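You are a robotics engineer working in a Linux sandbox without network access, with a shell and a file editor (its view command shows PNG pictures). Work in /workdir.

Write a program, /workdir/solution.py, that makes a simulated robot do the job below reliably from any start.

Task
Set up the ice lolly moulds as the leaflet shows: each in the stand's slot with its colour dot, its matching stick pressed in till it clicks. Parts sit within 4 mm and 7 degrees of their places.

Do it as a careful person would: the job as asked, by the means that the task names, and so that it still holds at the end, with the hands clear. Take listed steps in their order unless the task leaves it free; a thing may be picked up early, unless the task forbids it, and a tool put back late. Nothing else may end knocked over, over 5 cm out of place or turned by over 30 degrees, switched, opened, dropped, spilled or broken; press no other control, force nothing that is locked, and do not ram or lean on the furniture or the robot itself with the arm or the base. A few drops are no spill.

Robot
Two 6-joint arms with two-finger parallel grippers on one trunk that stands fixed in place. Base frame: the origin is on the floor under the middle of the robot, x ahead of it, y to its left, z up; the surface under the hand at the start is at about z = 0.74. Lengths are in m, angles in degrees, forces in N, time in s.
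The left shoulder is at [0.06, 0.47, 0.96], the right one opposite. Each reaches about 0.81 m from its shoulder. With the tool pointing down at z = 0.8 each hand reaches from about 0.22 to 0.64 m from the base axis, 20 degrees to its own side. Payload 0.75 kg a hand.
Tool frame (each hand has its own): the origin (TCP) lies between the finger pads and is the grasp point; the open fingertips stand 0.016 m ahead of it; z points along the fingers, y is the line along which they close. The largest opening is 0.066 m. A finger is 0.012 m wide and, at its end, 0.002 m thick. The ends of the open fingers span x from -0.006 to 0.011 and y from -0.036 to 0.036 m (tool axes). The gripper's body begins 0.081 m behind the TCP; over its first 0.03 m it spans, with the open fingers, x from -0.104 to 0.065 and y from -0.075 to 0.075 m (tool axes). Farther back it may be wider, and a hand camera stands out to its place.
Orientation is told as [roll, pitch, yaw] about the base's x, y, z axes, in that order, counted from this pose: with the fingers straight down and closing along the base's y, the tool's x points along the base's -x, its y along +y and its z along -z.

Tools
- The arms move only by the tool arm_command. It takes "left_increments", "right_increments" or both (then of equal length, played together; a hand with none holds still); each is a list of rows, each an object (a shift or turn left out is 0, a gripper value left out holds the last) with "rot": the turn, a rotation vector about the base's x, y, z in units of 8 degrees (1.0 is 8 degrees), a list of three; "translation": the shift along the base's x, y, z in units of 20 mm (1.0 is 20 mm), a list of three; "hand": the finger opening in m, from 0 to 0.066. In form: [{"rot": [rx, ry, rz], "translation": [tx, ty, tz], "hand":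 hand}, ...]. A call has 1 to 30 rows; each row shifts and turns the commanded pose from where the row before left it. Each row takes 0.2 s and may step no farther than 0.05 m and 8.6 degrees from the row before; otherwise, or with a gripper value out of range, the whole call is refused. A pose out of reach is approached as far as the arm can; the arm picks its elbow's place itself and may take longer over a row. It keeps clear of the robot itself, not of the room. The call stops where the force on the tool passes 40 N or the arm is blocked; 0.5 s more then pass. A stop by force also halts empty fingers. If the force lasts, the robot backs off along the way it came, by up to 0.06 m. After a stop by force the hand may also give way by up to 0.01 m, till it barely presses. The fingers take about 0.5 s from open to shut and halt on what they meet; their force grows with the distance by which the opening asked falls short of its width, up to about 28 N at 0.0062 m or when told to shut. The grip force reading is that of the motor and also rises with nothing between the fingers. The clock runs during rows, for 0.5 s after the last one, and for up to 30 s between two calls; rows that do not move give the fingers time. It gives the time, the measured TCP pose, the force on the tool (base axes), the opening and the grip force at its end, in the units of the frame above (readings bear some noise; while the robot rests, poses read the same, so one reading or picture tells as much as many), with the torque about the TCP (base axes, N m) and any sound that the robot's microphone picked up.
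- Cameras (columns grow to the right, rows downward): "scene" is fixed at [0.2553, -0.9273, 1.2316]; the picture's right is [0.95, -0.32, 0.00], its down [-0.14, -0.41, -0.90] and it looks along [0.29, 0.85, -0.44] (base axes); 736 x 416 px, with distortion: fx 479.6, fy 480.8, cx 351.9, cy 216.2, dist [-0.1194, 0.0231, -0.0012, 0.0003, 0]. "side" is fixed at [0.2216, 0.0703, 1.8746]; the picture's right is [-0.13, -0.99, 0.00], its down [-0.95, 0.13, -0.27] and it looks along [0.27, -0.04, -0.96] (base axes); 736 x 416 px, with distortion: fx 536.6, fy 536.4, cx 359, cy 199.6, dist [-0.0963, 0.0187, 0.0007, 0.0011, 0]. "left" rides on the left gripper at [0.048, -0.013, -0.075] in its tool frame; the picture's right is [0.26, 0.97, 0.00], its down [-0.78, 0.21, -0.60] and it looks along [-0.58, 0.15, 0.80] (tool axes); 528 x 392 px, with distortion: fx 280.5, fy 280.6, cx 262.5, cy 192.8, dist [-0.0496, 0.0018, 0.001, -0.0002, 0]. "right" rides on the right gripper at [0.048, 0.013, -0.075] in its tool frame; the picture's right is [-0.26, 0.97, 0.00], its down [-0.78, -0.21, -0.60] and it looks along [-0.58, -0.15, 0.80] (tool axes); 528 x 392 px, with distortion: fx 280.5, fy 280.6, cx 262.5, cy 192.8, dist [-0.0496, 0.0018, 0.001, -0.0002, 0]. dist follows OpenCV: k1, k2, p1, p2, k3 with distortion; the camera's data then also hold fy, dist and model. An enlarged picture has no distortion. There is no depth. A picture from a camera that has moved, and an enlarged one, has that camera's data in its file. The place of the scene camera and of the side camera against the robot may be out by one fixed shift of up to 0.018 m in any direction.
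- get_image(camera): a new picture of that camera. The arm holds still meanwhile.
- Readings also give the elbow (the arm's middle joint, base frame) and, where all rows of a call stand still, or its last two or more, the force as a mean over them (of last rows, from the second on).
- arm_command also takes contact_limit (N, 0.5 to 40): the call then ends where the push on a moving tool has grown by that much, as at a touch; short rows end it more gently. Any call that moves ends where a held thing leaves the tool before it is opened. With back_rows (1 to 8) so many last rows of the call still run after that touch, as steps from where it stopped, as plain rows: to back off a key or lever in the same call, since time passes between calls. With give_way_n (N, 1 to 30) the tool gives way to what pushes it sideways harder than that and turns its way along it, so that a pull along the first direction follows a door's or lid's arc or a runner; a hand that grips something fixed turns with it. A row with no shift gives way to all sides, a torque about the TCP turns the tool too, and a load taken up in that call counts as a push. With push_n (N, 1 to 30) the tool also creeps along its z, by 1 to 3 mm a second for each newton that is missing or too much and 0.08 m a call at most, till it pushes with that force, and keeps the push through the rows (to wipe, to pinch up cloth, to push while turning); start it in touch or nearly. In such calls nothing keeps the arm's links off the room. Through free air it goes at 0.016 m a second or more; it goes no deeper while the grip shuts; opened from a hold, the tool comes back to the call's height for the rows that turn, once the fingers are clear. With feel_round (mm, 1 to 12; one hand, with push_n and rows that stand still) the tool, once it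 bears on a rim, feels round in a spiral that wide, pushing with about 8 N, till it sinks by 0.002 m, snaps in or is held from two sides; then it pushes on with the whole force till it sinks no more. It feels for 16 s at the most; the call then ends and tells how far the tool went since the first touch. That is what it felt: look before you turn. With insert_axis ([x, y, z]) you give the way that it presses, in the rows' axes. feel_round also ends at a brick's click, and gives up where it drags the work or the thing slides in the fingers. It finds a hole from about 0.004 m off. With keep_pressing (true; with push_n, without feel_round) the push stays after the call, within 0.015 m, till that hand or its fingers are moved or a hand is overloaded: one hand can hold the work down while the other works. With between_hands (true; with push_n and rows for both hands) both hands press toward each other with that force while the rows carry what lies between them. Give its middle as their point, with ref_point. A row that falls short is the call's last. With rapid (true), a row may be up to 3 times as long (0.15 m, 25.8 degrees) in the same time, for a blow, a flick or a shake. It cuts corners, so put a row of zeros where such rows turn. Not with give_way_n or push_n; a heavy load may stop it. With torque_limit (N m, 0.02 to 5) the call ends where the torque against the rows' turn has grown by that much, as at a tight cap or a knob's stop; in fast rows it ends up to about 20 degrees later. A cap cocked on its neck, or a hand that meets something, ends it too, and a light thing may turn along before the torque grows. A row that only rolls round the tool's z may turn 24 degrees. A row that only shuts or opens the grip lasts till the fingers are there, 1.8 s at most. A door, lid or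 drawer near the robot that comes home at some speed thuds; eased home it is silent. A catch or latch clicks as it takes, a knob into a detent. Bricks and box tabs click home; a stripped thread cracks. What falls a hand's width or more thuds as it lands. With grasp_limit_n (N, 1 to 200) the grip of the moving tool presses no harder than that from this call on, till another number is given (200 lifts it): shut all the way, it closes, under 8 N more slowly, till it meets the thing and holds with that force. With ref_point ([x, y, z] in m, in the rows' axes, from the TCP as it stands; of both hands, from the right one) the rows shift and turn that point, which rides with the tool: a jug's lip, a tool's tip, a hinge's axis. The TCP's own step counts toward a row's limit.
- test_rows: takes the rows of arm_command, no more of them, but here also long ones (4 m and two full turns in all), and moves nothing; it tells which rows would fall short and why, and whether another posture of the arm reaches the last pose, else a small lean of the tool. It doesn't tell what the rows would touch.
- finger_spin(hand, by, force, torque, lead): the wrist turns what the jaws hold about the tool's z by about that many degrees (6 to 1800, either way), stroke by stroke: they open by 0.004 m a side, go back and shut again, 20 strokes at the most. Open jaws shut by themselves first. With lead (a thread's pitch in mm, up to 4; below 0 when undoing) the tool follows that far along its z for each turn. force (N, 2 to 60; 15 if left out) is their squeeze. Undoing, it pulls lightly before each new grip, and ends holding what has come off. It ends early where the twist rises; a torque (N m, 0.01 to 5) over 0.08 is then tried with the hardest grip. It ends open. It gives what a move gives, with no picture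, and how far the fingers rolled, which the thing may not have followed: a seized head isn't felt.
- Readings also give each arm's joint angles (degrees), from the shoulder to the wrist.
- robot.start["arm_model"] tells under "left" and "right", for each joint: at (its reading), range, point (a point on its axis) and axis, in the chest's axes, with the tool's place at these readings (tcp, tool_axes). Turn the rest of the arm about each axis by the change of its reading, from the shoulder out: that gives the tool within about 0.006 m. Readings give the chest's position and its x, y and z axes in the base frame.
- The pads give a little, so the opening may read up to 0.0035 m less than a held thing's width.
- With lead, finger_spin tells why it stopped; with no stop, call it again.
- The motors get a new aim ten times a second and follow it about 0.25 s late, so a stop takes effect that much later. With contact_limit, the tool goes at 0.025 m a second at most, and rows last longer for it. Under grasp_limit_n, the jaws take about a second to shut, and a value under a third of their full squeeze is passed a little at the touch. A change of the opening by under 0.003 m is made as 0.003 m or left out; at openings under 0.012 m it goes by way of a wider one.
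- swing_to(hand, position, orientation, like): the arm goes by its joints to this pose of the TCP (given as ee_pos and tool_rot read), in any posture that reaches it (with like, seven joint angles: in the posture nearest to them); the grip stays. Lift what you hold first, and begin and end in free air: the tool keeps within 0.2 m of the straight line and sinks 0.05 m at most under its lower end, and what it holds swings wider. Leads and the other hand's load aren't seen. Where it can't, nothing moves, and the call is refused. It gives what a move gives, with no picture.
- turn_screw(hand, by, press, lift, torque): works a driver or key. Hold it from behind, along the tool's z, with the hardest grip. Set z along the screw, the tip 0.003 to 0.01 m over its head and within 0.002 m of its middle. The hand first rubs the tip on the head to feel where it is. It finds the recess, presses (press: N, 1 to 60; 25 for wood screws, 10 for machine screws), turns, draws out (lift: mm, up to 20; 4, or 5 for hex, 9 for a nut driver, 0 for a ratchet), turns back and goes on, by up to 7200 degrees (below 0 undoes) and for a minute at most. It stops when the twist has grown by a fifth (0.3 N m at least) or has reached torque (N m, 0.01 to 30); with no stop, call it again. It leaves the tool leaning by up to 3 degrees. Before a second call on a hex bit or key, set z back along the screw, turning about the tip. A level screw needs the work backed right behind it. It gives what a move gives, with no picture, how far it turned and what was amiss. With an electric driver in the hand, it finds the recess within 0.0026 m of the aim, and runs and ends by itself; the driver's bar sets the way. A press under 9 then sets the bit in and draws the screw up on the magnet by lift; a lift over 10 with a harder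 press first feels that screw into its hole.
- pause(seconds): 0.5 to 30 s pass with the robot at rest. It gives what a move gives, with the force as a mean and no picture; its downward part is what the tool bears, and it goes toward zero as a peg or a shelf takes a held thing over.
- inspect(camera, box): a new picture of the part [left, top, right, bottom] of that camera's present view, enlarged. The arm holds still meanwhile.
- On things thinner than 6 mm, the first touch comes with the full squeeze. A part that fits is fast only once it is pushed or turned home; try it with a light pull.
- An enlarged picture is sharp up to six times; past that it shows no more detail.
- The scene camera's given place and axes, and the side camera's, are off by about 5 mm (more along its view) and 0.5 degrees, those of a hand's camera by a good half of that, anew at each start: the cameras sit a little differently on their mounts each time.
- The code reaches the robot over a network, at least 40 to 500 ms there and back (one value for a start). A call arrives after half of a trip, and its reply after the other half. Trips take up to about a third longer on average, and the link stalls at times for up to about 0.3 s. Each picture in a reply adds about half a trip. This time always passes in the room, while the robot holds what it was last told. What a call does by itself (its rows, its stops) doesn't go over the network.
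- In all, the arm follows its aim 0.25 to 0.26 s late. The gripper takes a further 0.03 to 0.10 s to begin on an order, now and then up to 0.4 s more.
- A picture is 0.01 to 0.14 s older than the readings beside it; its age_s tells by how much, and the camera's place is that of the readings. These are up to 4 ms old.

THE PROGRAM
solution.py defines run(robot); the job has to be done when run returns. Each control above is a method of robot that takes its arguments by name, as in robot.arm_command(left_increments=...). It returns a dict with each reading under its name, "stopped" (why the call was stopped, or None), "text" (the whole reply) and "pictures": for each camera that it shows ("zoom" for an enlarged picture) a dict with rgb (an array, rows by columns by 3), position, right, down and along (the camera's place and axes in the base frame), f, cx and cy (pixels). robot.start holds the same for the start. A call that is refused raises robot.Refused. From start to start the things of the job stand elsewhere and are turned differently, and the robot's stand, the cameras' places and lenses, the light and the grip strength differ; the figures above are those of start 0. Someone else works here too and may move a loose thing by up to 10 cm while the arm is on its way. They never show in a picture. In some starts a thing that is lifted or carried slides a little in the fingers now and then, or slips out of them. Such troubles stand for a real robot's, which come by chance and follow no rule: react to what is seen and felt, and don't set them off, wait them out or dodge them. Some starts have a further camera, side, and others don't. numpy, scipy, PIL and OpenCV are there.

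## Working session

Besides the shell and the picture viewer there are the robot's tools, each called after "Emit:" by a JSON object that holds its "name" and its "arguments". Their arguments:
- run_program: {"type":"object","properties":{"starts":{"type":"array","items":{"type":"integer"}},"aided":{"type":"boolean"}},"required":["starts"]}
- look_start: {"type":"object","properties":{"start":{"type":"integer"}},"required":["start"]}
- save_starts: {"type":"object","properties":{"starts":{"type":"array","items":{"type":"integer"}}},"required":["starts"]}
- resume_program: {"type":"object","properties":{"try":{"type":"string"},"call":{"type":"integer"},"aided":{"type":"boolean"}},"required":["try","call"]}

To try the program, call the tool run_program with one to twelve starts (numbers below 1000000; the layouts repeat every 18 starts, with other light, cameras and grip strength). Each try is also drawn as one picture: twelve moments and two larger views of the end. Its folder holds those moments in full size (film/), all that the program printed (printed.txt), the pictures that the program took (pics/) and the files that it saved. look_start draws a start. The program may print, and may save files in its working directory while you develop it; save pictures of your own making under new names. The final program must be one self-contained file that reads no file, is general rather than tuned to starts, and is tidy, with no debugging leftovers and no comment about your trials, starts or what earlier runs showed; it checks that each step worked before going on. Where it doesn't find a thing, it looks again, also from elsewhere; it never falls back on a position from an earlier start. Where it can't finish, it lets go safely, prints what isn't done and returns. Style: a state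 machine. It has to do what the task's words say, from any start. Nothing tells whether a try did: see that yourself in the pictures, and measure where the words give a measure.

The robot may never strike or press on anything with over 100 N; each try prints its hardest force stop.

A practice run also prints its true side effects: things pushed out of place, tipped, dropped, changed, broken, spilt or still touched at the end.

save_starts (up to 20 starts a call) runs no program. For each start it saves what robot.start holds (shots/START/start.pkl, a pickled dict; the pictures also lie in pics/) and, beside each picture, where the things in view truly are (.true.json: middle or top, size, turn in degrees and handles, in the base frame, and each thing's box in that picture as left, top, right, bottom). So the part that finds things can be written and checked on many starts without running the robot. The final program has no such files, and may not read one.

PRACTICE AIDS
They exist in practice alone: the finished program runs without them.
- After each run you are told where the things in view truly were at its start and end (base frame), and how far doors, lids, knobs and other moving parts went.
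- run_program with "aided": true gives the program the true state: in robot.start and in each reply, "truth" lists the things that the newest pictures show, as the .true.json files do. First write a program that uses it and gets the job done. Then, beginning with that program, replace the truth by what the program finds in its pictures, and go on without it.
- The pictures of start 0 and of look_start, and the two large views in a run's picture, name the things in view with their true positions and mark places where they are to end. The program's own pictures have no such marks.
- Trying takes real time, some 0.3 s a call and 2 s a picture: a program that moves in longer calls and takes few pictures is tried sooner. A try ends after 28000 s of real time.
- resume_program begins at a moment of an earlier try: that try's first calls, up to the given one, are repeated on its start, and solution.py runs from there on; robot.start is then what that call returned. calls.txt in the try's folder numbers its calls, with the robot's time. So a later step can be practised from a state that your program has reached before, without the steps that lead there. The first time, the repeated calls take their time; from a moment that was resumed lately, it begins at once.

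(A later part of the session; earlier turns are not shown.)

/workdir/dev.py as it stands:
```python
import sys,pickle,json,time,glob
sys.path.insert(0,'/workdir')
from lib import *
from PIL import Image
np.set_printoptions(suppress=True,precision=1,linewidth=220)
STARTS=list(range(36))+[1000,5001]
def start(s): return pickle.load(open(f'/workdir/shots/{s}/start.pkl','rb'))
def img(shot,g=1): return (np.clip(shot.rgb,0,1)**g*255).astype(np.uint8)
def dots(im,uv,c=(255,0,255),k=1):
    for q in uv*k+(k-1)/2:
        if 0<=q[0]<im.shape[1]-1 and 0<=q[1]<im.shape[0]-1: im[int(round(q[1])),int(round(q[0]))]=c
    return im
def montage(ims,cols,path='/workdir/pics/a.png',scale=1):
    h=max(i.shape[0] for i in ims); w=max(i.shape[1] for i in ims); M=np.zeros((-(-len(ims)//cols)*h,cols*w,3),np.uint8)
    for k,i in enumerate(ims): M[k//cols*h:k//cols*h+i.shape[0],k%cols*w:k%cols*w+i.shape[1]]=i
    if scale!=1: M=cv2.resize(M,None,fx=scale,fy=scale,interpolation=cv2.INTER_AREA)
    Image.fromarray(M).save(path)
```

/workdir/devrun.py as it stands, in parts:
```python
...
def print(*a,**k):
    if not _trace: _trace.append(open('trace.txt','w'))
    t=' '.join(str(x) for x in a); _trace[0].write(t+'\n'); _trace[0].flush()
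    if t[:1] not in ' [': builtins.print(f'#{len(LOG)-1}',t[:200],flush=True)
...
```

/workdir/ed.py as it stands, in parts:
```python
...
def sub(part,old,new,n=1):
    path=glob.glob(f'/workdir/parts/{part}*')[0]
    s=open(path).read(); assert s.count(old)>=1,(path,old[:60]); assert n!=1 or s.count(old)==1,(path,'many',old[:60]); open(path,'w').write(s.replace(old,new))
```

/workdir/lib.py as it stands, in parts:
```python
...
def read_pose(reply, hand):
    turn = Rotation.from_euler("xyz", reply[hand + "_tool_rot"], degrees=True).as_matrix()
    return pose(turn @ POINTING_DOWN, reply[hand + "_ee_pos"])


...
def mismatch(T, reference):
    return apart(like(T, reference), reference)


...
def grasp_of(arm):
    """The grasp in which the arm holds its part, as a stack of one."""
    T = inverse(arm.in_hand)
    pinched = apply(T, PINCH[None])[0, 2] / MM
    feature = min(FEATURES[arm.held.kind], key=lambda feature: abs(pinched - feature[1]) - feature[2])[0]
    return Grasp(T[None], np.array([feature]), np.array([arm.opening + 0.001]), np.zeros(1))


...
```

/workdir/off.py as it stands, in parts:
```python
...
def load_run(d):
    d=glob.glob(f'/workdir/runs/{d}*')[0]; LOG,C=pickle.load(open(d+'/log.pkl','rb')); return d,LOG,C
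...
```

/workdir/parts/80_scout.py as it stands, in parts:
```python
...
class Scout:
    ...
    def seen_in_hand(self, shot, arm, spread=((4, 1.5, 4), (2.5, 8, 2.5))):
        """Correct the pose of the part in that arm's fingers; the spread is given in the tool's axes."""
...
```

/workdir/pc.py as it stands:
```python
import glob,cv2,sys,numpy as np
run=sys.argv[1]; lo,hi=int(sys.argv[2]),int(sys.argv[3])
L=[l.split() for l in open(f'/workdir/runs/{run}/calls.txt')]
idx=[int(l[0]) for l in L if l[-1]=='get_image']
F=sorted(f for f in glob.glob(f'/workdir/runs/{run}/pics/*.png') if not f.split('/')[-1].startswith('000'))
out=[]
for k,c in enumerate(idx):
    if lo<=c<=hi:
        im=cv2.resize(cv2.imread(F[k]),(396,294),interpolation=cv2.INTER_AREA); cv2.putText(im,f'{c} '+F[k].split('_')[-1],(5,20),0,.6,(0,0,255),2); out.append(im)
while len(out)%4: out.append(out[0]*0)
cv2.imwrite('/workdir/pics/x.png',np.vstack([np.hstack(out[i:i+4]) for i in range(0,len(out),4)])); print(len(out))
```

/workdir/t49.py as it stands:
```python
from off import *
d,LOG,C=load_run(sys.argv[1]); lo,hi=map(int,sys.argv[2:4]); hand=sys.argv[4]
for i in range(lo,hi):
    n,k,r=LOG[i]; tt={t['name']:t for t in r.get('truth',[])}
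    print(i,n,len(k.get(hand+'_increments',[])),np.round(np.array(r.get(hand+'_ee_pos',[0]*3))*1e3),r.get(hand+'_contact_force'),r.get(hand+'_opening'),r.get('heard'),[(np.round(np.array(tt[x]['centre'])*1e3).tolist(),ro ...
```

```bash
cd /workdir; cat parts/70_planner.py parts/75_travel.py
```

```text
# ---------------------------------------------------------------- grasps and plans

STANDOFF = 0.05
MOVE_COST = 8.0
HOPELESS = 6 * MOVE_COST
PLAY = 0.014
SEAT_PLAY = 0.008
# Manners of picking: where the fingers come from (None: along themselves), their play, how far they stop short, cost.
MANNERS = ((None, PLAY, 0, 0), (UP, PLAY, 0, 1), (None, 0.008, 0, 2), (None, PLAY, 0.009, 4))
# Height above its place at which a part is just clear of what it goes into.
ENTRY = {"mould": 0.052, "stick": 0.060}
# Name, height along the part, how far the pinch may lie off that height, width, thickness (mm) and cost.
FEATURES = {"mould": (("top", 23, 7, 46, 30.5, 0), ("middle", 0, 12, 44, 28, 0.5)),
            "stick": (("handle", 27, 8, 22, 10, 0), ("blade", -29, 11, 10.5, 3, 0), ("flange", 7, 0, 51.6, 35.6, 2))}


@dataclass
class Grasp:
    """Where the tool is in the part's frame and what it pinches; one grasp or a stack of them."""
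    T: np.ndarray
    feature: np.ndarray
    width: np.ndarray
    cost: np.ndarray

    def __getitem__(self, which):
        return Grasp(self.T[which], self.feature[which], self.width[which], self.cost[which])

    def opening(self, play=PLAY):
        return np.minimum(self.width + play, WIDE_OPEN)

    def fits(self, kind, gap):
        return clearance(placed(self.T, hand_balls("left", self.opening(0.008))), part_boxes(kind, np.eye(4)), -1) > gap


def grasp_grid(kind, slides, azimuths, skews, leans):
    """Pinches of each feature, slid along it, turned about it, skewed against it and leaning from its axis."""
    feature, slide, azimuth, skew, lean, roll = np.meshgrid(range(len(FEATURES[kind])), slides, azimuths, skews, leans,
                                                            (0, 180), indexing="ij")
    name, height, slack, long, short, cost = (np.array(column)[feature] for column in zip(*FEATURES[kind]))
    R = about(2, azimuth) @ about(0, skew) @ aim(0, lean, roll)
    across = np.abs(R[..., 1])
    width = ((short * across[..., 0]) ** 1.25 + (long * across[..., 1]) ** 1.25) ** 0.8 + 12 * across[..., 2]
    cost = cost + np.abs(slide) + np.abs(wrapped(4 * azimuth)) / 50 + np.abs(skew) / 5
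    grasps = Grasp(pose(R, ((height + slide * slack) * MM)[..., None] * UP - R @ PINCH), name, width * MM, cost)
    return grasps[(width < 57) & ((slack > 0) | (slide == 0))]


def grasp_of(arm):
    """The grasp in which the arm holds its part, as a stack of one."""
    T = inverse(arm.in_hand)
    pinched = apply(T, PINCH[None])[0, 2] / MM
    feature = min(FEATURES[arm.held.kind], key=lambda feature: abs(pinched - feature[1]) - feature[2])[0]
    return Grasp(T[None], np.array([feature]), np.array([arm.opening + 0.001]), np.zeros(1))


@dataclass
class Reach:
    """A tool pose at which an arm takes a part, and the direction from which it comes there."""
    cost: float
    arm: Arm
    grasp: Grasp
    T: np.ndarray
    away: np.ndarray
    opening: float

    def off(self, distance=STANDOFF):
        return shifted(self.T, distance * self.away)


@dataclass
class Outlook:
    """Costs still to come for a part: per hand and square grasp while it is held, and per stop on the table."""
    holding: dict
    stops: np.ndarray
    lying: np.ndarray


def backed(T, distance=STANDOFF):
    return shifted(T, -distance * T[..., :3, 2])


def lean_of(T):
    return np.arccos(np.clip(-T[..., 2, 2], -1, 1)) / DEG


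def strain(q):
    """Cost of a posture: it grows near the ends of the joints' travel and is infinite beyond them."""
    low, high = np.array([-100, -60, 26, -155, 8, -171]), np.array([130, 69, 150, 155, 121, 171])
    room = np.minimum(q - low, high - q) / [20, 12, 14, 40, 16, 18]
    cost = 3 * np.square(np.maximum(1 - room, 0)).sum(-1) + 0.4 * np.square(q[..., 5] / 180)
    return np.where((room > 0).all(-1), cost, np.inf)


def crowding(gap, least=0.001):
    return np.where(gap > least, 6 * np.square(np.maximum(1 - gap / 0.010, 0)), np.inf)


def hold_costs(arm, tools, openings, boxes, floor=TABLE, least=0.001, away=None, lift=0.03, slide=None):
    """Cost of having the open fingers at each tool pose and of coming and going there."""
    shape, tools = tools.shape[:-2], tools.reshape(-1, 4, 4)
    openings = np.broadcast_to(openings, shape).ravel()
    away = -tools[:, :3, 2] if away is None else np.broadcast_to(away, (len(tools), 3))
    costs = np.where(lean_of(tools) < 76, np.square(lean_of(tools) / 60), np.inf)
    for shift in (0 * away, STANDOFF * away, 0 * away + lift * UP):
        able = np.isfinite(costs)
        costs[able] += strain(arm.joints(shifted(tools[able], shift[able]))) / 2
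    if slide is not None:
        able = np.isfinite(costs)
        costs[able] += np.minimum(strain(arm.joints(shifted(tools[able], slide + lift * UP))), MOVE_COST)
    gaps = np.full(len(costs), np.inf)
    for distance in (0, 0.02, STANDOFF):
        able = np.isfinite(costs) & (gaps > least)
        there = placed(shifted(tools[able], distance * away[able]), hand_balls(arm.hand, openings[able]))
        gaps[able] = np.minimum(gaps[able], clearance(there, boxes, floor - 0.004, 0.01))
    costs += crowding(gaps, least)
    tight = np.isfinite(costs) & (gaps < 0.005)
    way = shifted(tools[tight], np.arange(0.012, STANDOFF, 0.004)[:, None, None] * away[tight])
    tips = clearance(placed(way, hand_balls(arm.hand, openings[tight])[:, :6]), boxes, 0, 0.005).min(0)
    costs[tight] += crowding(2 * tips, -0.002)
    return costs.reshape(shape)


def tools_for(poses, grasps):
    """Tool poses [pose, half turn of the part, grasp]."""
    return poses[:, None, None] @ HALF_TURN[:, None] @ grasps.T


def length_of(way):
    return np.linalg.norm(np.diff(way, axis=0, prepend=0), axis=1).sum()


# Ways to take a part away, as marks: shift (mm), turn about the vertical and outward lean (degrees).
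STRAIGHT_UP = [np.array([(x, y, 60, 0, 0)]) for x, y, _ in [np.zeros(3), *circle(12, 8)]]
WAYS_OUT = sorted(STRAIGHT_UP + [np.array([(0, 0, 5, 0, 0), (x, y, rise, turn, lean), (x, y, 55, turn, lean)])
                                 for radius in (12, 25, 40, 55, 75) for x, y, _ in circle(radius, 12)
                                 for rise, lean in ((5, 0), (10, 0), (16, 12), (24, 24))
                                 for turn in (0, 30, -30, 60, -60)], key=length_of)


def best_of(costs):
    return np.unravel_index(np.argmin(costs), costs.shape)


class Planner:
    """Chooses grasps, and the stops on the table or in the air that lead from them to a part's place."""

    def __init__(self, world, arms):
        self.world, self.arms = world, arms
        self.square, self.skewed, self.nearest = {}, {}, {}
        for kind in SOLIDS:
            square = grasp_grid(kind, [0], (0, 90), [0], range(0, 171, 10))
            square = square[square.fits(kind, 0.0025)]
            skewed = grasp_grid(kind, (0, -1, 1), np.arange(0, 180, 7.5), range(-30, 31, 10), range(0, 171, 5))
            turns = (HALF_TURN[:, None] @ square.T)[..., :3, :3].reshape(2, -1, 9).astype(np.float32)
            likeness = (turns @ skewed.T[:, :3, :3].reshape(-1, 9).T.astype(np.float32)).max(0)
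            self.nearest[kind] = np.where(square.feature[:, None] == skewed.feature, likeness, -9).argmax(0)
            self.square[kind], self.skewed[kind] = square, skewed
        sticks = self.square["stick"]
        self.takes = sticks[(sticks.feature == "handle") & (lean_of(sticks.T) < 46)]
        turns = about(2, np.arange(0, 360, 30))[:, None, None] @ about(1, np.arange(15, 180, 25))[:, None] @ about(
            2, np.arange(0, 180, 30))
        places = np.array(list(itertools.product((0.31, 0.37), (-0.08, 0, 0.08), (0.87, 0.93))))
        self.meetings = pose(turns.reshape(-1, 1, 3, 3), places).reshape(-1, 4, 4)
        self.taking = {hand: self.air_costs(arm, self.takes) for hand, arm in arms.items()}
        self.passing = {hand: np.array([self.pass_costs(arm, sticks[[k]]).min((0, 1, 2))
                                        for k in np.flatnonzero(sticks.feature == "blade")])
                        for hand, arm in arms.items()}

    def air_costs(self, arm, grasps):
        """Costs [meeting, half turn, grasp] of holding a stick at the meeting poses."""
        tools = tools_for(self.meetings, grasps)
        costs = np.where(lean_of(tools) < 100, 10 * (tools[..., 2, 3] - 0.83), np.inf)
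        for way in (tools, backed(tools, 0.08)):
            able = np.isfinite(costs)
            costs[able] += strain(arm.joints(way[able])) / 2
            able = np.isfinite(costs)
            body = placed(way[able], SHUT_HANDS[arm.hand][~IN_FINGER])
            costs[able] += crowding(clearance(body, [BENCH], TABLE + 0.02) / 2)
        return costs

    def pass_costs(self, giver, grasp):
        """Costs [meeting, giver's half turn, taker's half turn, take] of handing a stick to the other arm."""
        taker = OTHER[giver.hand]
        giving = placed(HALF_TURN[:, None] @ grasp.T, hand_balls(giver.hand, grasp.opening()))
        near = crowding(gap_between(giving, placed(self.takes.T, hand_balls(taker, self.takes.opening()))) / 2.5)
        return self.air_costs(giver, grasp)[..., None] + self.taking[taker][:, None] + near[[[0, 1], [1, 0]]]

    def lay_costs(self, arm, part, poses, grasps, play=PLAY, **room):
        """Costs [pose, half turn, grasp] of taking or leaving the part at these poses."""
        return hold_costs(arm, tools_for(poses, grasps), grasps.opening(play), self.world.boxes(part),
                          **room) + grasps.cost / 2

    def seat_costs(self, arm, part, grasps):
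        """Costs [half turn, grasp] of putting the part in its place, with some reach to spare."""
        goal = self.world.goal(part)
        costs = self.lay_costs(arm, part, goal[None], grasps, SEAT_PLAY, lift=ENTRY[part.kind],
                               slide=0.015 * unit(goal[:3, 3] - shoulder(arm.hand)))[0]
        if part.kind == "stick":
            leans = lean_of(grasps.T)
            costs += np.where((grasps.feature == "handle") & (leans < 59), np.square(leans / 25), np.inf)
        return costs

    def onward_costs(self, giver, part):
        """For each take, the cost of seating a stick that the other arm has taken from this one."""
        return self.seat_costs(self.arms[OTHER[giver.hand]], part, self.takes).min(0)

    def finish_costs(self, arm, part):
        """For each square grasp, the cost of finishing the part without setting it down."""
        grasps = self.square[part.kind]
        costs = self.seat_costs(arm, part, grasps).min(0)
        if part.kind == "stick":
            costs[grasps.feature == "blade"] = (self.passing[arm.hand] + self.onward_costs(arm, part)).min(1)
        return costs

    def stops(self, part):
        """Poses at which the part could be set down on the free table in front."""
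        places = np.array(list(itertools.product((0.27, 0.32, 0.37), np.linspace(-0.28, 0.28, 9), [0])))
        turns = [about(2, np.arange(0, 360, 30)) @ RESTS[part.kind]["flat"]]
        if part.kind == "mould":
            turns.append(about(2, np.arange(0, 180, 15)))
        poses = resting(part.kind, np.vstack(turns)[:, None], places).reshape(-1, 4, 4)
        return poses[clearance(placed(poses, part_balls(part.kind)), self.world.boxes(part), 0) > 0.02]

    def outlook(self, part, due=True):
        """What lies ahead for a part; one that is not due yet has to be set down first."""
        stops = self.stops(part)
        finish = {hand: self.finish_costs(arm, part) for hand, arm in self.arms.items()}
        there = {hand: self.lay_costs(arm, part, stops, self.square[part.kind]).min(1)
                 for hand, arm in self.arms.items()}
        holding = finish
        for _ in range(4):
            lying = MOVE_COST + np.minimum(*[(there[hand] + holding[hand]).min(1) for hand in HANDS])
            laying = {hand: (there[hand] + lying[:, None]).min(0, initial=np.inf) for hand in HANDS}
            holding = {hand: np.minimum(finish[hand], laying[hand]) for hand in HANDS}
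        return Outlook(holding if due else laying, stops, lying)

    def pick(self, part, outlook, boxes, hands=HANDS):
        """The best way to pick the part up, or None. Grasps are looked at in the order of their promise."""
        grasps, floor, best = self.skewed[part.kind], min(lowest(part.kind, part.T), TABLE + 0.008), None
        slide = self.world.escape(part)
        for arm in map(self.arms.get, hands):
            promise = grasps.cost + np.minimum(outlook.holding[arm.hand], HOPELESS)[self.nearest[part.kind]]
            for batch in np.array_split(np.argsort(promise), len(promise) // 1500):
                some = grasps[batch]
                for away, play, short, surcharge in MANNERS:
                    if best and promise[batch[0]] + surcharge >= best.cost or short and part.kind == "stick":
                        break
                    tools = backed(tools_for(part.T[None], some)[0], short)
                    costs = hold_costs(arm, tools, some.opening(play), boxes, floor, -0.006, away, slide=slide)
                    able = np.isfinite(costs).any(0)
                    costs[:, able] += np.where(some[able].fits(part.kind, 0.0005), 0, np.inf)
                    costs += promise[batch] + surcharge
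                    for tried in part.tried:
                        costs += 6 * (np.linalg.norm((tools - tried)[..., :3, 2:] / [0.3, 0.015], axis=(-2, -1)) < 1)
                    turn, k = best_of(costs)
                    if costs[turn, k] < (best.cost if best else np.inf):
                        T = tools[turn, k]
                        best = Reach(costs[turn, k], arm, some[k], T, -T[:3, 2] if away is None else away,
                                     some[k].opening(play))
        return best

    def widest(self, arm, part, T, grasp):
        """The widest useful opening with which the fingers have room at the tool pose T."""
        openings = grasp.opening(np.array([0.03, 0.022, PLAY, SEAT_PLAY]))
        gaps = clearance(placed(T, hand_balls(arm.hand, openings)), self.world.boxes(part), 0, 0.003)
        return openings[gaps.argmax()]

    def hemmed_in(self):
        """Loose sticks that will be much harder to get at once the stand is filled."""
        world, found = self.world, []
        for part in world.loose():
            to_stand = clearance(placed(part.T, part_balls(part.kind)), [world.stand_box()], 0, 1)
            if part.kind == "stick" and to_stand < 0.13:
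                filled = [piece for other in world.parts.values() if other is not part
                          for piece in part_boxes(other.kind, world.goal(other))]
                outlook = self.outlook(part)
                now, later = (self.pick(part, outlook, world.boxes(part) + more) for more in ([], filled))
                if now and (not later or later.cost > now.cost + MOVE_COST):
                    found.append(part)
        return found

    def meeting(self, giver):
        """The best free handover of the stick in the giver's hand: cost, giver's pose, take in the stick's frame."""
        part, grasp, taker = giver.held, grasp_of(giver), self.arms[OTHER[giver.hand]]
        costs, boxes = self.pass_costs(giver, grasp) + self.onward_costs(giver, part), self.world.boxes(part)
        for index in np.argsort(costs, None)[:min(300, np.isfinite(costs).sum())]:
            meeting, given, taken, take = np.unravel_index(index, costs.shape)
            stick, take = self.meetings[meeting] @ HALF_TURN[given], HALF_TURN[given ^ taken] @ self.takes.T[take]
            giving, taking = (arm_balls(arm, arm.joints(backed(stick @ T, np.array([[0], [0.04], [0.08]]))), 0.03)
                              for arm, T in ((giver, grasp.T[0]), (taker, take)))
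            if np.min([clearance(giving, boxes), clearance(taking, boxes), gap_between(giving, taking[2])]) > 0.015:
                return costs.flat[index], stick @ grasp.T[0], take
        return np.inf, None, None

    def way_out(self, arm):
        """Tool poses that bring the part just gripped clear of its surroundings, out from under them if need be."""
        T, held, boxes, ways = arm.T, arm.T @ arm.in_hand, self.world.boxes(arm.held), WAYS_OUT
        if held[2, 2] > 0.9 or self.world.threaded(held):
            ways = [np.c_[way[:, :3] @ held[:3, :3].T, way[:, 3:]] for way in STRAIGHT_UP]

        def tools_at(marks):
            outward = about(2, heading(T[:3, 3] - shoulder(arm.hand)))
            R = outward @ about(1, -marks[:, 4]) @ outward.T @ about(2, marks[:, 3]) @ T[:3, :3]
            return pose(R, T[:3, 3] + marks[:, :3] * MM)

        def trouble(way):
            """Cost of what the hand or the part would rub against on this way."""
            marks = np.vstack([np.zeros(5), way])
            along = np.r_[0, np.cumsum(np.linalg.norm(np.diff(marks, axis=0), axis=1))]
            gone = np.linspace(0, along[-1], int(along[-1] / 4))
            q = arm.joints(tools_at(np.stack([np.interp(gone, along, column) for column in marks.T], -1)))
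            if np.isnan(q).any():
                return np.inf
            gaps = clearance(arm_balls(arm, q), boxes, 0, 0.008) / MM
            rubbing = np.maximum(np.minimum(gaps[0] + 0.4 * gone, 8) - gaps, 0)
            return 4 * rubbing.max() ** 2 + 30 * (rubbing.mean() + rubbing[-1]) + 1000 * np.isinf(strain(q[-1]))

        best = np.inf, np.zeros((1, 5))
        for way in ways:
            if length_of(way) < best[0]:
                best = min(best, (length_of(way) + trouble(way), way), key=lambda option: option[0])
        return tools_at(best[1])


# ---------------------------------------------------------------- getting about

def home_of(arm):
    return arm.joints(pose(aim(-20 * SIDE[arm.hand], 20), (0.33, 0.40 * SIDE[arm.hand], 1.05)))


def joint_leg(arm, start, end):
    """Joint angles on the straight way between two postures, about one row apart."""
    tools = arm.pose_at(np.linspace(start, end, 9))
    steps = np.array([apart(A, B) for A, B in zip(tools, tools[1:])]).max(0) * 8
    count = int(max(steps[0] / (30 if arm.held else 40), steps[1] / 7.5, np.abs(end - start).max() / 9)) + 1
    return np.linspace(start, end, count + 1)[1:]


def sight_line(arm, R):
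    """The direction in which the hand's camera sees past its fingertips when the tool is turned by R."""
    return R @ arm.mount[:3, :3] @ unit(np.array([0, -0.4, 1]))


class Navigator:
    """Finds and follows ways through free air."""

    def __init__(self, world, arms):
        self.world, self.arms = world, arms

    def gaps(self, arm, q, opening=None):
        """Gap between the arm at joint angles q and everything else, the other arm included."""
        balls, other = arm_balls(arm, q, opening), self.arms[OTHER[arm.hand]]
        gaps = clearance(balls, self.world.boxes(arm.held, other.held), TABLE, 0.04)
        near = np.linalg.norm(arm.pose_at(q)[..., :3, 3] - other.T[:3, 3], axis=-1) < 0.55
        if near.any():
            gaps[near] = np.minimum(gaps[near], gap_between(balls[near][..., ::2, :], arm_balls(other, other.q)[::2]))
        return gaps

    def exits(self, arm, q):
        """Postures through which the arm might leave this one."""
        T = arm.pose_at(q)
        inward = unit((shoulder(arm.hand) - T[:3, 3]) * [1, 1, 0])
        poses = [shifted(T, 0.05 * UP), shifted(backed(T, 0.06), 0.02 * UP), shifted(T, 0.12 * UP + 0.02 * inward),
                 shifted(backed(T, 0.07), 0.09 * UP), shifted(T, 0.2 * UP + 0.08 * inward)]
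        options = arm.joints(np.array(poses))
        return [q] + [option for option in options if np.isfinite(strain(option)) and np.abs(option - q).max() < 70]

    def route(self, arm, goal, opening):
        """Legs that keep clear of what is known, and high over the table where they are far from both ends."""
        def room_at(q):
            return np.array([self.gaps(arm, q, opening), clearance(arm_balls(arm, q, opening), [], TABLE, 1) / 3])

        ends = np.array([arm.q, goal])
        room_at_ends, places, spare = room_at(ends), arm.pose_at(ends)[:, :3, 3], {}

        def room(start, end):
            key = (start.tobytes(), end.tobytes())
            if key not in spare:
                q = np.linspace(start, end, 2 * len(joint_leg(arm, start, end)) + 3)
                away = np.linalg.norm(arm.pose_at(q)[:, None, :3, 3] - places, axis=-1)
                wanted = np.minimum((room_at_ends[:, None] - 0.003 + 0.12 * away).min(-1), 0.025)
                spare[key] = (room_at(q) - wanted).min()
            return spare[key]

        ways = [[arm.q, out, *via, into, goal] for via in ([], [home_of(arm)])
                for out in self.exits(arm, arm.q) for into in self.exits(arm, goal)]
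        ways = [[(a, b) for a, b in zip(way, way[1:]) if a is not b] for way in ways]
        ways.sort(key=lambda way: sum(np.abs(b - a).max() + 5 for a, b in way))
        for tolerance in (0, 0.005, 0.012):
            for way in ways:
                if all(room(a, b) > -tolerance for a, b in way):
                    return [joint_leg(arm, a, b) for a, b in way]
        raise Setback(f"the {arm.hand} arm finds no free way")

    def travel(self, arm, goal, opening=None):
        """Go to a posture or a tool pose."""
        goal = arm.joints(goal) if goal.ndim == 2 else goal
        if np.isnan(goal).any():
            raise Setback(f"the {arm.hand} arm cannot reach there")
        arm.follow(self.route(arm, goal, opening), opening)
        arm.trim(goal, 0.4)

    def make_room_for(self, arm):
        self.park(self.arms[OTHER[arm.hand]])

    def park(self, arm):
        if np.abs(arm.q - home_of(arm)).max() > 6:
            self.travel(arm, home_of(arm))

    def vantage(self, arm, T, points, opening, part):
        """A free posture near the tool pose T from which the camera looks down on the most of the points."""
        across = np.arange(-0.06, 0.061, 0.02)
        offsets = np.array(list(itertools.product(across, across, (0, 0.025, 0.05))))
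        turns = np.array([(0, 0), (0, 20), (0, -20), (0, 40), (0, -40), (20, 0), (-20, 0)])
        tools = T @ pose(about(0, turns[:, 0]) @ about(1, turns[:, 1]))
        q = arm.joints(shifted(tools[:, None], offsets))
        costs = 0.05 * strain(q) + 2.5 * np.linalg.norm(offsets, axis=1) + 0.005 * np.abs(turns).sum(1)[:, None]
        q, costs = q[np.isfinite(costs)], costs[np.isfinite(costs)]
        if not len(q):
            raise Setback(f"the {arm.hand} arm cannot reach there")
        eyes = arm.camera_at(q)[:, :3, 3]
        clear = arm.sees(q, points, opening) & ~blocked(eyes, points, self.world.boxes(part, arm.held))
        merit = (clear * ramp(unit(eyes[:, None] - points)[..., 2], 0.35, 0.7)).mean(1) - costs
        return q[np.argmax(merit + 100 * np.minimum(self.gaps(arm, q, opening), 0.012))]

    def viewpoints(self, arm, target):
        """Free postures from which the hand's camera has the target above its fingertips: postures, eyes, costs."""
        toward, distances = heading(target - shoulder(arm.hand)), np.array([0.19, 0.24, 0.30])
        R = np.array([aim(toward + swing, lean, roll) for swing in range(-75, 76, 25) for lean in range(0, 71, 14)
                      for roll in range(-135, 136, 45)])
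        eyes = target - distances[:, None, None] * sight_line(arm, R)
        q = arm.joints(pose(R, eyes - R @ arm.mount[:3, 3])).reshape(-1, 6)
        costs = strain(q) + np.abs(q - arm.q).max(-1) / 150 + 0.4 * np.repeat(np.arange(len(distances)), len(R))
        able = np.isfinite(costs)
        q, eyes, costs = q[able], eyes.reshape(-1, 3)[able], costs[able]
        patch = target + np.vstack([circle(0.015, 4), circle(0.04, 8)])
        costs += 6 * blocked(eyes, patch, self.world.fixtures()).mean(1)
        free = (self.gaps(arm, q, WIDE_OPEN) > 0.03) & (arm.pose_at(q)[:, 2, 3] > TABLE + 0.07)
        return q[free], eyes[free], costs[free]
```

```bash
cd /workdir; python pc.py 035_start75 293 364; python t49.py 035_start75 296 313 right "purple lolly mould"; python - <<'E'
from off import *
d,LOG,C=load_run('035_start75')
for i in (297,301,309,311,325,358,360,361):
    r=LOG[i][2]
    if 'right_tool_rot' in r: print(i,r['right_tool_rot'],r['right_joint angles'], read_pose(r,'right')[:3,2].round(2),read_pose(r,'right')[:3,0].round(2))
E
```

```text
16
296 arm_command 5 [313. -60. 797.] [-4.8, -4.7, 2.5] 0.063 None [([300.0, -1.0, 754.0], -90, 87)]
297 get_image 0 [0. 0. 0.] None None None [([300.0, -1.0, 754.0], -90, 87)]
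298 arm_command 4 [307. -50. 783.] [-3.4, -4.0, 2.9] 0.063 None [([300.0, -1.0, 754.0], -90, 87)]
299 arm_command 4 [302. -40. 768.] [-3.6, -4.8, 2.8] 0.063 None [([300.0, -1.0, 754.0], -90, 87)]
300 arm_command 4 [304. -34. 764.] [-6.2, -10.0, 7.6] 0.0626 None [([300.0, -1.0, 754.0], -90, 87)]
301 arm_command 5 [305. -32. 764.] [-7.4, -17.6, 18.4] 0.0619 None [([300.0, -1.0, 754.0], -90, 87)]
302 arm_command 3 [301. -41. 768.] [4.6, 5.8, -3.9] 0.063 None [([300.0, -1.0, 754.0], -90, 87)]
303 arm_command 4 [300. -36. 764.] [-6.8, -13.3, 11.9] 0.0621 None [([300.0, -1.0, 754.0], -90, 87)]
304 arm_command 5 [304. -31. 764.] [-5.7, -19.3, 22.2] 0.0616 None [([300.0, -1.0, 754.0], -90, 87)]
305 arm_command 4 [299. -41. 764.] [4.4, 5.3, -5.6] 0.063 None [([300.0, -1.0, 754.0], -90, 87)]
306 arm_command 4 [301. -36. 764.] [-6.5, -16.7, 18.3] 0.0618 None [([300.0, 0.0, 754.0], -90, 87)]
307 arm_command 5 [304. -32. 764.] [-9.4, -23.1, 25.2] 0.0614 None [([300.0, 0.0, 754.0], -90, 87)]
308 arm_command 4 [304. -32. 764.] [-3.6, -17.7, 27.1] 0.0613 None [([300.0, 0.0, 754.0], -90, 87)]
309 arm_command 4 [304. -32. 764.] [-6.1, -23.1, 26.5] 0.0613 None [([300.0, 0.0, 754.0], -90, 87)]
310 arm_command 2 [308. -30. 762.] [1.5, -11.7, 17.7] 0.0481 None [([305.0, 2.0, 756.0], -148, 87)]
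311 arm_command 9 [312. -31. 812.] [-1.4, -1.0, -4.8] 0.0475 None [([309.0, 1.0, 808.0], -151, 87)]
312 get_image 0 [0. 0. 0.] None None None [([309.0, 1.0, 808.0], -151, 87)]
301 [-23.7, 31.2, -104.5] [47.5, 41.7, 0.0, 96.7, 58.9, 42.5, 99.7] [-0.3  0.6 -0.8] [0.2 0.8 0.5]
309 [-23.7, 30.8, -104.3] [47.6, 41.7, 0.0, 96.6, 58.3, 42.6, 100.3] [-0.3  0.6 -0.8] [0.2 0.8 0.5]
311 [-23.2, 29.2, -103.1] [47.2, 36.3, 0.0, 94.0, 49.3, 48.1, 110.6] [-0.3  0.5 -0.8] [0.2 0.8 0.5]
358 [7.6, -71.0, 82.2] [29.6, 55.6, 0.0, 76.4, 94.9, 55.8, -126.0] [-0.   0.9 -0.3] [-0.  -0.3 -0.9]
360 [7.4, -71.0, 82.4] [29.7, 55.6, 0.0, 76.4, 94.8, 55.8, -126.0] [-0.   0.9 -0.3] [-0.  -0.3 -0.9]
361 [6.3, -71.2, 83.6] [25.3, 49.3, 0.0, 85.1, 93.4, 59.3, -129.0] [-0.   0.9 -0.3] [-0.  -0.3 -0.9]
```

View /workdir/pics/x.png

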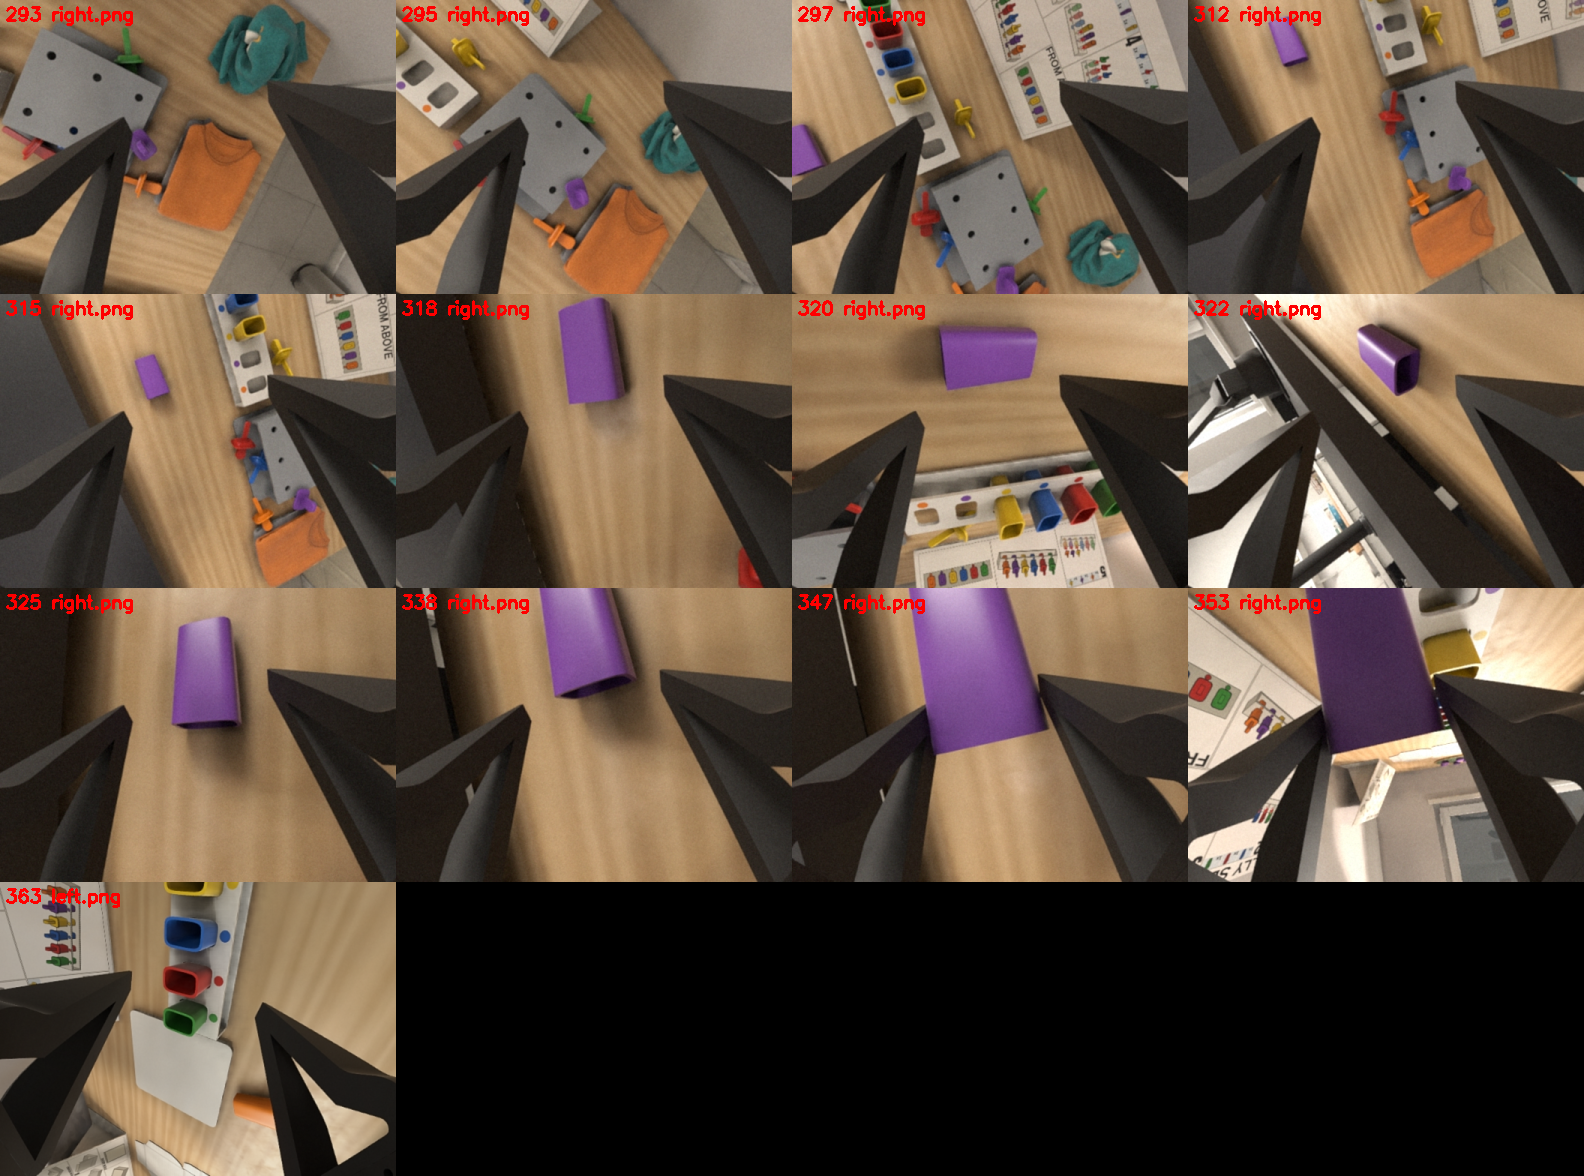

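```bash
cd /workdir; cp -r parts parts_v5; cat ed.py; python - <<'E'
from ed import sub
sub('90','''        before = self.arm.in_hand
        if not self.scout.seen_in_hand(shot, self.arm) or mismatch(before, self.arm.in_hand)[1] > 12:
''','''        if not self.scout.seen_in_hand(shot, self.arm) or mismatch(self.planned_hold, self.arm.in_hand)[1] > 10:
''')
sub('90','''        self.planner = self.part = self.arm = self.outlook = self.reach = self.target = None
''','''        self.planner = self.part = self.arm = self.outlook = self.reach = self.planned_hold = self.target = None
''')
sub('90','''        grasp, outlook = grasp_of(arm), self.outlook
''','''        grasp, outlook, self.planned_hold = grasp_of(arm), self.outlook, arm.in_hand
''')
E
cat parts/80_scout.py; python build.py devrun.py
```

```text
import glob
def sub(part,old,new,n=1):
    path=glob.glob(f'/workdir/parts/{part}*')[0]
    s=open(path).read(); assert s.count(old)>=1,(path,old[:60]); assert n!=1 or s.count(old)==1,(path,'many',old[:60]); open(path,'w').write(s.replace(old,new))


# ---------------------------------------------------------------- looking about

# Tool poses of the left arm (x, y, azimuth, lean, roll) from which its camera covers its half of the table.
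SWEEP = ((0.32, 0.35, -45, 45, -135), (0.56, 0.45, 0, 30, -135), (0.62, 0.35, 0, 30, -135),
         (0.56, 0.25, -20, 45, -135), (0.52, 0.08, -45, 45, -135), (0.38, 0.15, -45, 30, -135),
         (0.32, 0.05, -45, 30, -135))
# Views of the stand by the left arm: place along it, azimuth, lean, roll and distance.
STAND_VIEWS = ((0.04, -10, 30, -90, 0.27), (0.06, -15, 25, 0, 0.25), (0.06, -30, 30, 30, 0.28))
LOOKALIKES = pose(np.array([about(2, 90), about(1, 180), about(1, 180) @ about(2, 90)]))
# Ways in which a part can lie between the fingers.
PINCHED = [pose(about(1, swing), PINCH) @ pose(about(2, roll), (x, 0, z)) for swing in range(0, 360, 15)
           for roll in (0, 90) for x in (-0.008, 0, 0.008) for z in np.arange(-0.036, 0.04, 0.009)]
# Ways in which it can be askew there.
SLIPS = np.array([nudged(pose(p=PINCH), step) @ pose(p=-PINCH)
                  for step in itertools.product((-6, 0, 6), [0], (0, 6), *[(-18, 0, 18)] * 3)])


def corners(shape, T):
    return apply(T, np.vstack([solid[::len(solid) // 12] for solid in SHAPES[shape]]))


class Scout:
    """Keeps the picture of the world true, with the hands' cameras."""

    def __init__(self, world, arms, navigator):
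        self.world, self.arms, self.navigator = world, arms, navigator
        self.detours = {hand: itertools.cycle([np.zeros(3), *circle(0.03, 4)]) for hand in HANDS}

    def view(self, arm, goal):
        self.navigator.travel(arm, goal, None if arm.held else WIDE_OPEN)
        return arm.look()

    def view_of(self, arm, part, points, near):
        """A picture of these points of the part, and round it, from somewhere near that tool pose."""
        return self.view(arm, self.navigator.vantage(arm, near, points, arm.opening if arm.held else WIDE_OPEN, part))

    def sweep(self, arm):
        """Pictures of this arm's half of the table, from slightly other places each time."""
        side, detour = SIDE[arm.hand], next(self.detours[arm.hand])
        self.navigator.make_room_for(arm)
        return [self.view(arm, pose(aim(azimuth * side, lean, roll * side), detour + (x, y * side, 1.1)))
                for x, y, azimuth, lean, roll in SWEEP]

    def stand_views(self, arm, middle):
        """Close pictures of this arm's half of the stand."""
        side, shots = SIDE[arm.hand], []
        self.navigator.make_room_for(arm)
        for along, azimuth, lean, roll, distance in STAND_VIEWS:
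            R = aim(azimuth * side, lean, roll * side)
            eye = middle + [0, along * side, 0] - distance * sight_line(arm, R)
            T = pose(R, np.maximum(eye - R @ arm.mount[:3, 3], [-1, -1, 0.92]))
            if np.isfinite(strain(arm.joints(T))):
                shots.append(self.view(arm, T))
        return shots

    def survey(self):
        """Look over the whole table, calibrate the arms on the stand and find everything."""
        world, shots = self.world, []
        for arm in self.arms.values():
            shots += self.sweep(arm)
            arm.balance(shots)
            places = [place for shot in shots for _, place in dot_row(shot)]
            if places:
                shots += self.stand_views(arm, np.percentile(places, (10, 90), 0).mean(0) - [DOT_OFFSET, 0, 0])
        rows = [dot_row(shot) for shot in shots[::-1]]
        world.order = order_from(rows)
        world.stand = calibrate(self.arms.values(), shots, world.order, stand_from(max(rows, key=len), world.order))
        for arm in self.arms.values():
            arm.balance(shots, box_corners(*world.stand_box()))
        self.find_fixtures(shots)
        for colour in HUES:
            for kind, T in find_pair(shots, world, colour).items():
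                world.parts[kind, colour].T = T

    def find_fixtures(self, shots):
        world = self.world
        drainer, leaflet = find_drainer(shots), find_leaflet(shots, world.stand)
        world.drainer = world.drainer if drainer is None else drainer
        world.leaflet = world.leaflet if leaflet is None else leaflet
        world.heaps = find_heaps(shots)

    def stand_seen(self, shot, guess=None):
        """Correct the pose of the stand from one picture, if it is about where it was thought or is guessed to be."""
        world, prior = self.world, belief((4, 4, 2), (0.6, 0.6, 1.5))
        guess = world.stand if guess is None else guess
        for _ in range(3):
            fit = stand_fit(shot, world.order, levelled(guess, STAND_TOP), prior, wide=True)
            if fit.support < 35 or not dots_near(shot, world.order, fit.T, 0.002):
                break
            if apart(fit.T, levelled(guess, STAND_TOP))[0] < 10:
                world.move_stand(fit.T)
                return True
            guess = fit.T
        return False

    def find_stand(self):
        """Look for the stand anew, first where it was and then over the whole table."""
        world, arms = self.world, [arm for arm in self.arms.values() if not arm.held]
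        for look in (lambda arm: self.stand_views(arm, world.stand[:3, 3]), self.sweep):
            for arm in arms:
                for shot in sorted(filter(dot_row, look(arm)), key=lambda shot: -len(dot_row(shot))):
                    if self.stand_seen(shot, stand_from(dot_row(shot), world.order)):
                        return
        raise Setback("the stand is not to be seen")

    def apart_from_partner(self, shot, part):
        """The shot, allowing for the other part of that colour if that one is in the stand or in the hand."""
        partner = self.world.partner(part)
        if partner is shot.arm.held:
            return shot.with_twin(partner.kind, shot.arm.T @ shot.arm.in_hand)
        return shot.with_twin(partner.kind, partner.T) if partner.seated else shot

    def lying_fit(self, shot, part, starts, prior):
        shot = sifted(self.apart_from_partner(shot, part), self.world, part.colour)
        return best_fit(shot, part.kind, part.colour, starts, prior, cover_for(shot, self.world, part.colour))

    def recognised(self, shot, part):
        """Correct the pose of a lying part from a picture of all of it, if that shows it as it was thought to lie."""
        prior = belief((6, 6, 3), (4, 4, 8))
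        starts = [nudged(part.T, np.r_[shift, 0, 0, 0]) for shift in np.vstack([np.zeros(3), circle(8, 4)])]
        fit = self.lying_fit(shot, part, starts, prior)
        doubt = fit.score < 0.75 or self.lying_fit(shot, part, fit.T @ LOOKALIKES, prior).gain > fit.gain + 10
        if fit.score < 0.6 or fit.length < 30 or (doubt and not part.studied):
            return False
        part.T = fit.T
        for other in self.world.loose():
            if other is not part and apart(other.T, part.T)[0] < 130 and shot.shows(corners(other.kind, other.T)).all():
                fit = self.lying_fit(shot, other, [other.T], prior)
                other.T = fit.T if fit.score > 0.8 and fit.length > 150 else other.T
        return True

    def still_there(self, shot, part):
        """Correct the pose of a lying part from close by, unless the picture speaks against its being there."""
        fit = self.lying_fit(shot, part, [part.T], belief((3, 3, 1.5), (1.5, 1.5, 4)))
        if fit.score > 0.6 and fit.length > 30 and np.less(apart(fit.T, part.T), (8, 12)).all():
            part.T = fit.T
            return True
        return fit.length < 60

    def seen_in_hand(self, shot, arm, spread=((4, 1.5, 4), (2.5, 8, 2.5))):
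        """Correct the pose of the part in that arm's fingers; the spread is given in the tool's axes."""
        part, tool = arm.held, arm.T
        shot = self.apart_from_partner(shot, part)
        cover = hiding(shot, part.colour)

        def fit_from(in_hand, least=0):
            prior = belief(*np.maximum(spread, least), tool[:3, :3], tool[:3, :3] @ (PINCH - in_hand[:3, 3]))
            return best_fit(shot, part.kind, part.colour, [tool @ in_hand], prior, cover)

        def likeliest(guesses):
            proof = evidence(shot, part.colour, cover)
            return sorted(guesses, key=lambda guess: -proof[shot.silhouette(SOLIDS[part.kind], tool @ guess)].sum())

        fit = fit_from(arm.in_hand)
        if fit.score < 0.8:
            guesses = [shifted(arm.in_hand, slide * UP) for slide in (0.005, 0.01)]
            rivals = [fit_from(guess) for guess in guesses + unlike(likeliest(PINCHED)[:80], 10, 20)[:12]]
            rivals += [fit_from(guess, [[2], [6]]) for guess in unlike(likeliest(SLIPS @ arm.in_hand)[:40], 6, 12)[:8]]
            fit = max([fit] + [rival for rival in rivals if rival.score > 0.7],
                      key=lambda rival: rival.gain - sum(mismatch(rival.T, tool @ arm.in_hand)) / 2)
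        if fit.score < 0.6 or fit.length < 40:
            return False
        arm.in_hand = inverse(tool) @ fit.T
        return True

    def seen_in_slot(self, shot, part):
        """Correct the pose of a mould, or of a stick with its mould, that is in the stand."""
        goal, slot = self.world.goal(part), self.world.goal(self.world.parts["mould", part.colour])
        shot, prior = self.apart_from_partner(shot, part), belief((2, 2, 2), (3, 3, 3), lever=slot[:3, 3] - goal[:3, 3])
        starts = [nudged(slot, (0, 0, 0, *tip, 0)) @ inverse(slot) @ goal
                  for tip in ((0, 0), (8, 0), (-8, 0), (0, 8), (0, -8))]
        shape, cover = "seated " + part.kind, hiding(shot, part.colour)
        fit = best_fit(shot, shape, part.colour, starts, prior, cover, goal)
        if apart(fit.T, goal)[1] > 5:
            prior = belief((2, 2, 2), (10, 10, 5), lever=slot[:3, 3] - fit.T[:3, 3])
            fit = best_fit(shot, shape, part.colour, [fit.T, nudged(fit.T, difference(fit.T, goal) / 2)], prior, cover)
        if fit.score < 0.65 or fit.length < 80:
            return False
        part.T = fit.T
        if part.kind == "stick":
            self.world.partner(part).T = fit.T @ inverse(STICK_IN_MOULD)
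        return True

    def confirm(self, part):
        """Find the stand anew with a free hand and see whether the part is in its place there."""
        self.find_stand()
        place = self.world.goal(part)[:3, 3]
        arm = min((arm for arm in self.arms.values() if not arm.held), key=lambda arm: -SIDE[arm.hand] * place[1])
        if not any([self.seen_in_slot(shot, part) for shot in self.stand_views(arm, place)]):
            part.lose(self.world.goal(part))
            raise Setback(f"the {part} is not in its place")

    def study(self, part, place):
        """Look at a place from three sides and take the part's pose from that, if it lies there."""
        options = {arm: self.navigator.viewpoints(arm, place) for arm in self.arms.values() if not arm.held}
        arm = max(options, key=lambda arm: np.exp(-options[arm][2]).sum())
        (q, eyes, costs), shots = options[arm], []
        self.navigator.make_room_for(arm)
        for _ in range(min(3, len(q))):
            best = costs.argmin()
            shots.append(self.apart_from_partner(self.view(arm, q[best]), part))
            aside = np.linalg.norm(unit(eyes - place) - unit(eyes[best] - place), axis=1)
            costs = costs + 5 * np.exp(-np.square(aside / 0.5))
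        found = sightings(shots, self.world, part.colour, thorough=True)
        for k, guess in enumerate(found):
            expected = np.linalg.norm(guess.T[:3, 3] - place) < 0.1 and not self.world.occupied(guess.T[:3, 3])
            if guess.kind == part.kind and (expected or guess.quality > 0.7) and all(
                    apart(other.T, guess.T)[0] > 30 for other in found[:k]):
                part.T, part.studied = guess.T, True
                return True
        return False

    def locate(self, part):
        """Look over the table anew, then for the part: where it was, where its colour shows, under the drainer."""
        world, shots = self.world, [shot for arm in self.arms.values() for shot in self.sweep(arm)]
        self.find_fixtures(shots)
        last = part.leads[:1]
        shots = [sifted(self.apart_from_partner(shot, part), world, part.colour) for shot in shots]
        leads = [guess.T[:3, 3] for guess in sightings(shots, world, part.colour) if guess.kind == part.kind][:2]
        leads += [np.r_[place[:2], TABLE + 0.025] for place in last]
        leads += [shot.on_level(pixel, TABLE + 0.025) for shot, pixel in patches_of(shots, part.colour, 1)]
        leads = sorted(leads, key=world.occupied)[:5]
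        if world.drainer is not None:
            leads.append(world.drainer[:3, 3] - 0.04 * UP)
        part.leads = last + leads
        found = any(self.study(part, place) for k, place in enumerate(leads)
                    if all(np.linalg.norm(place - other) > 0.05 for other in leads[:k]))
        part.leads = last
        return found
```

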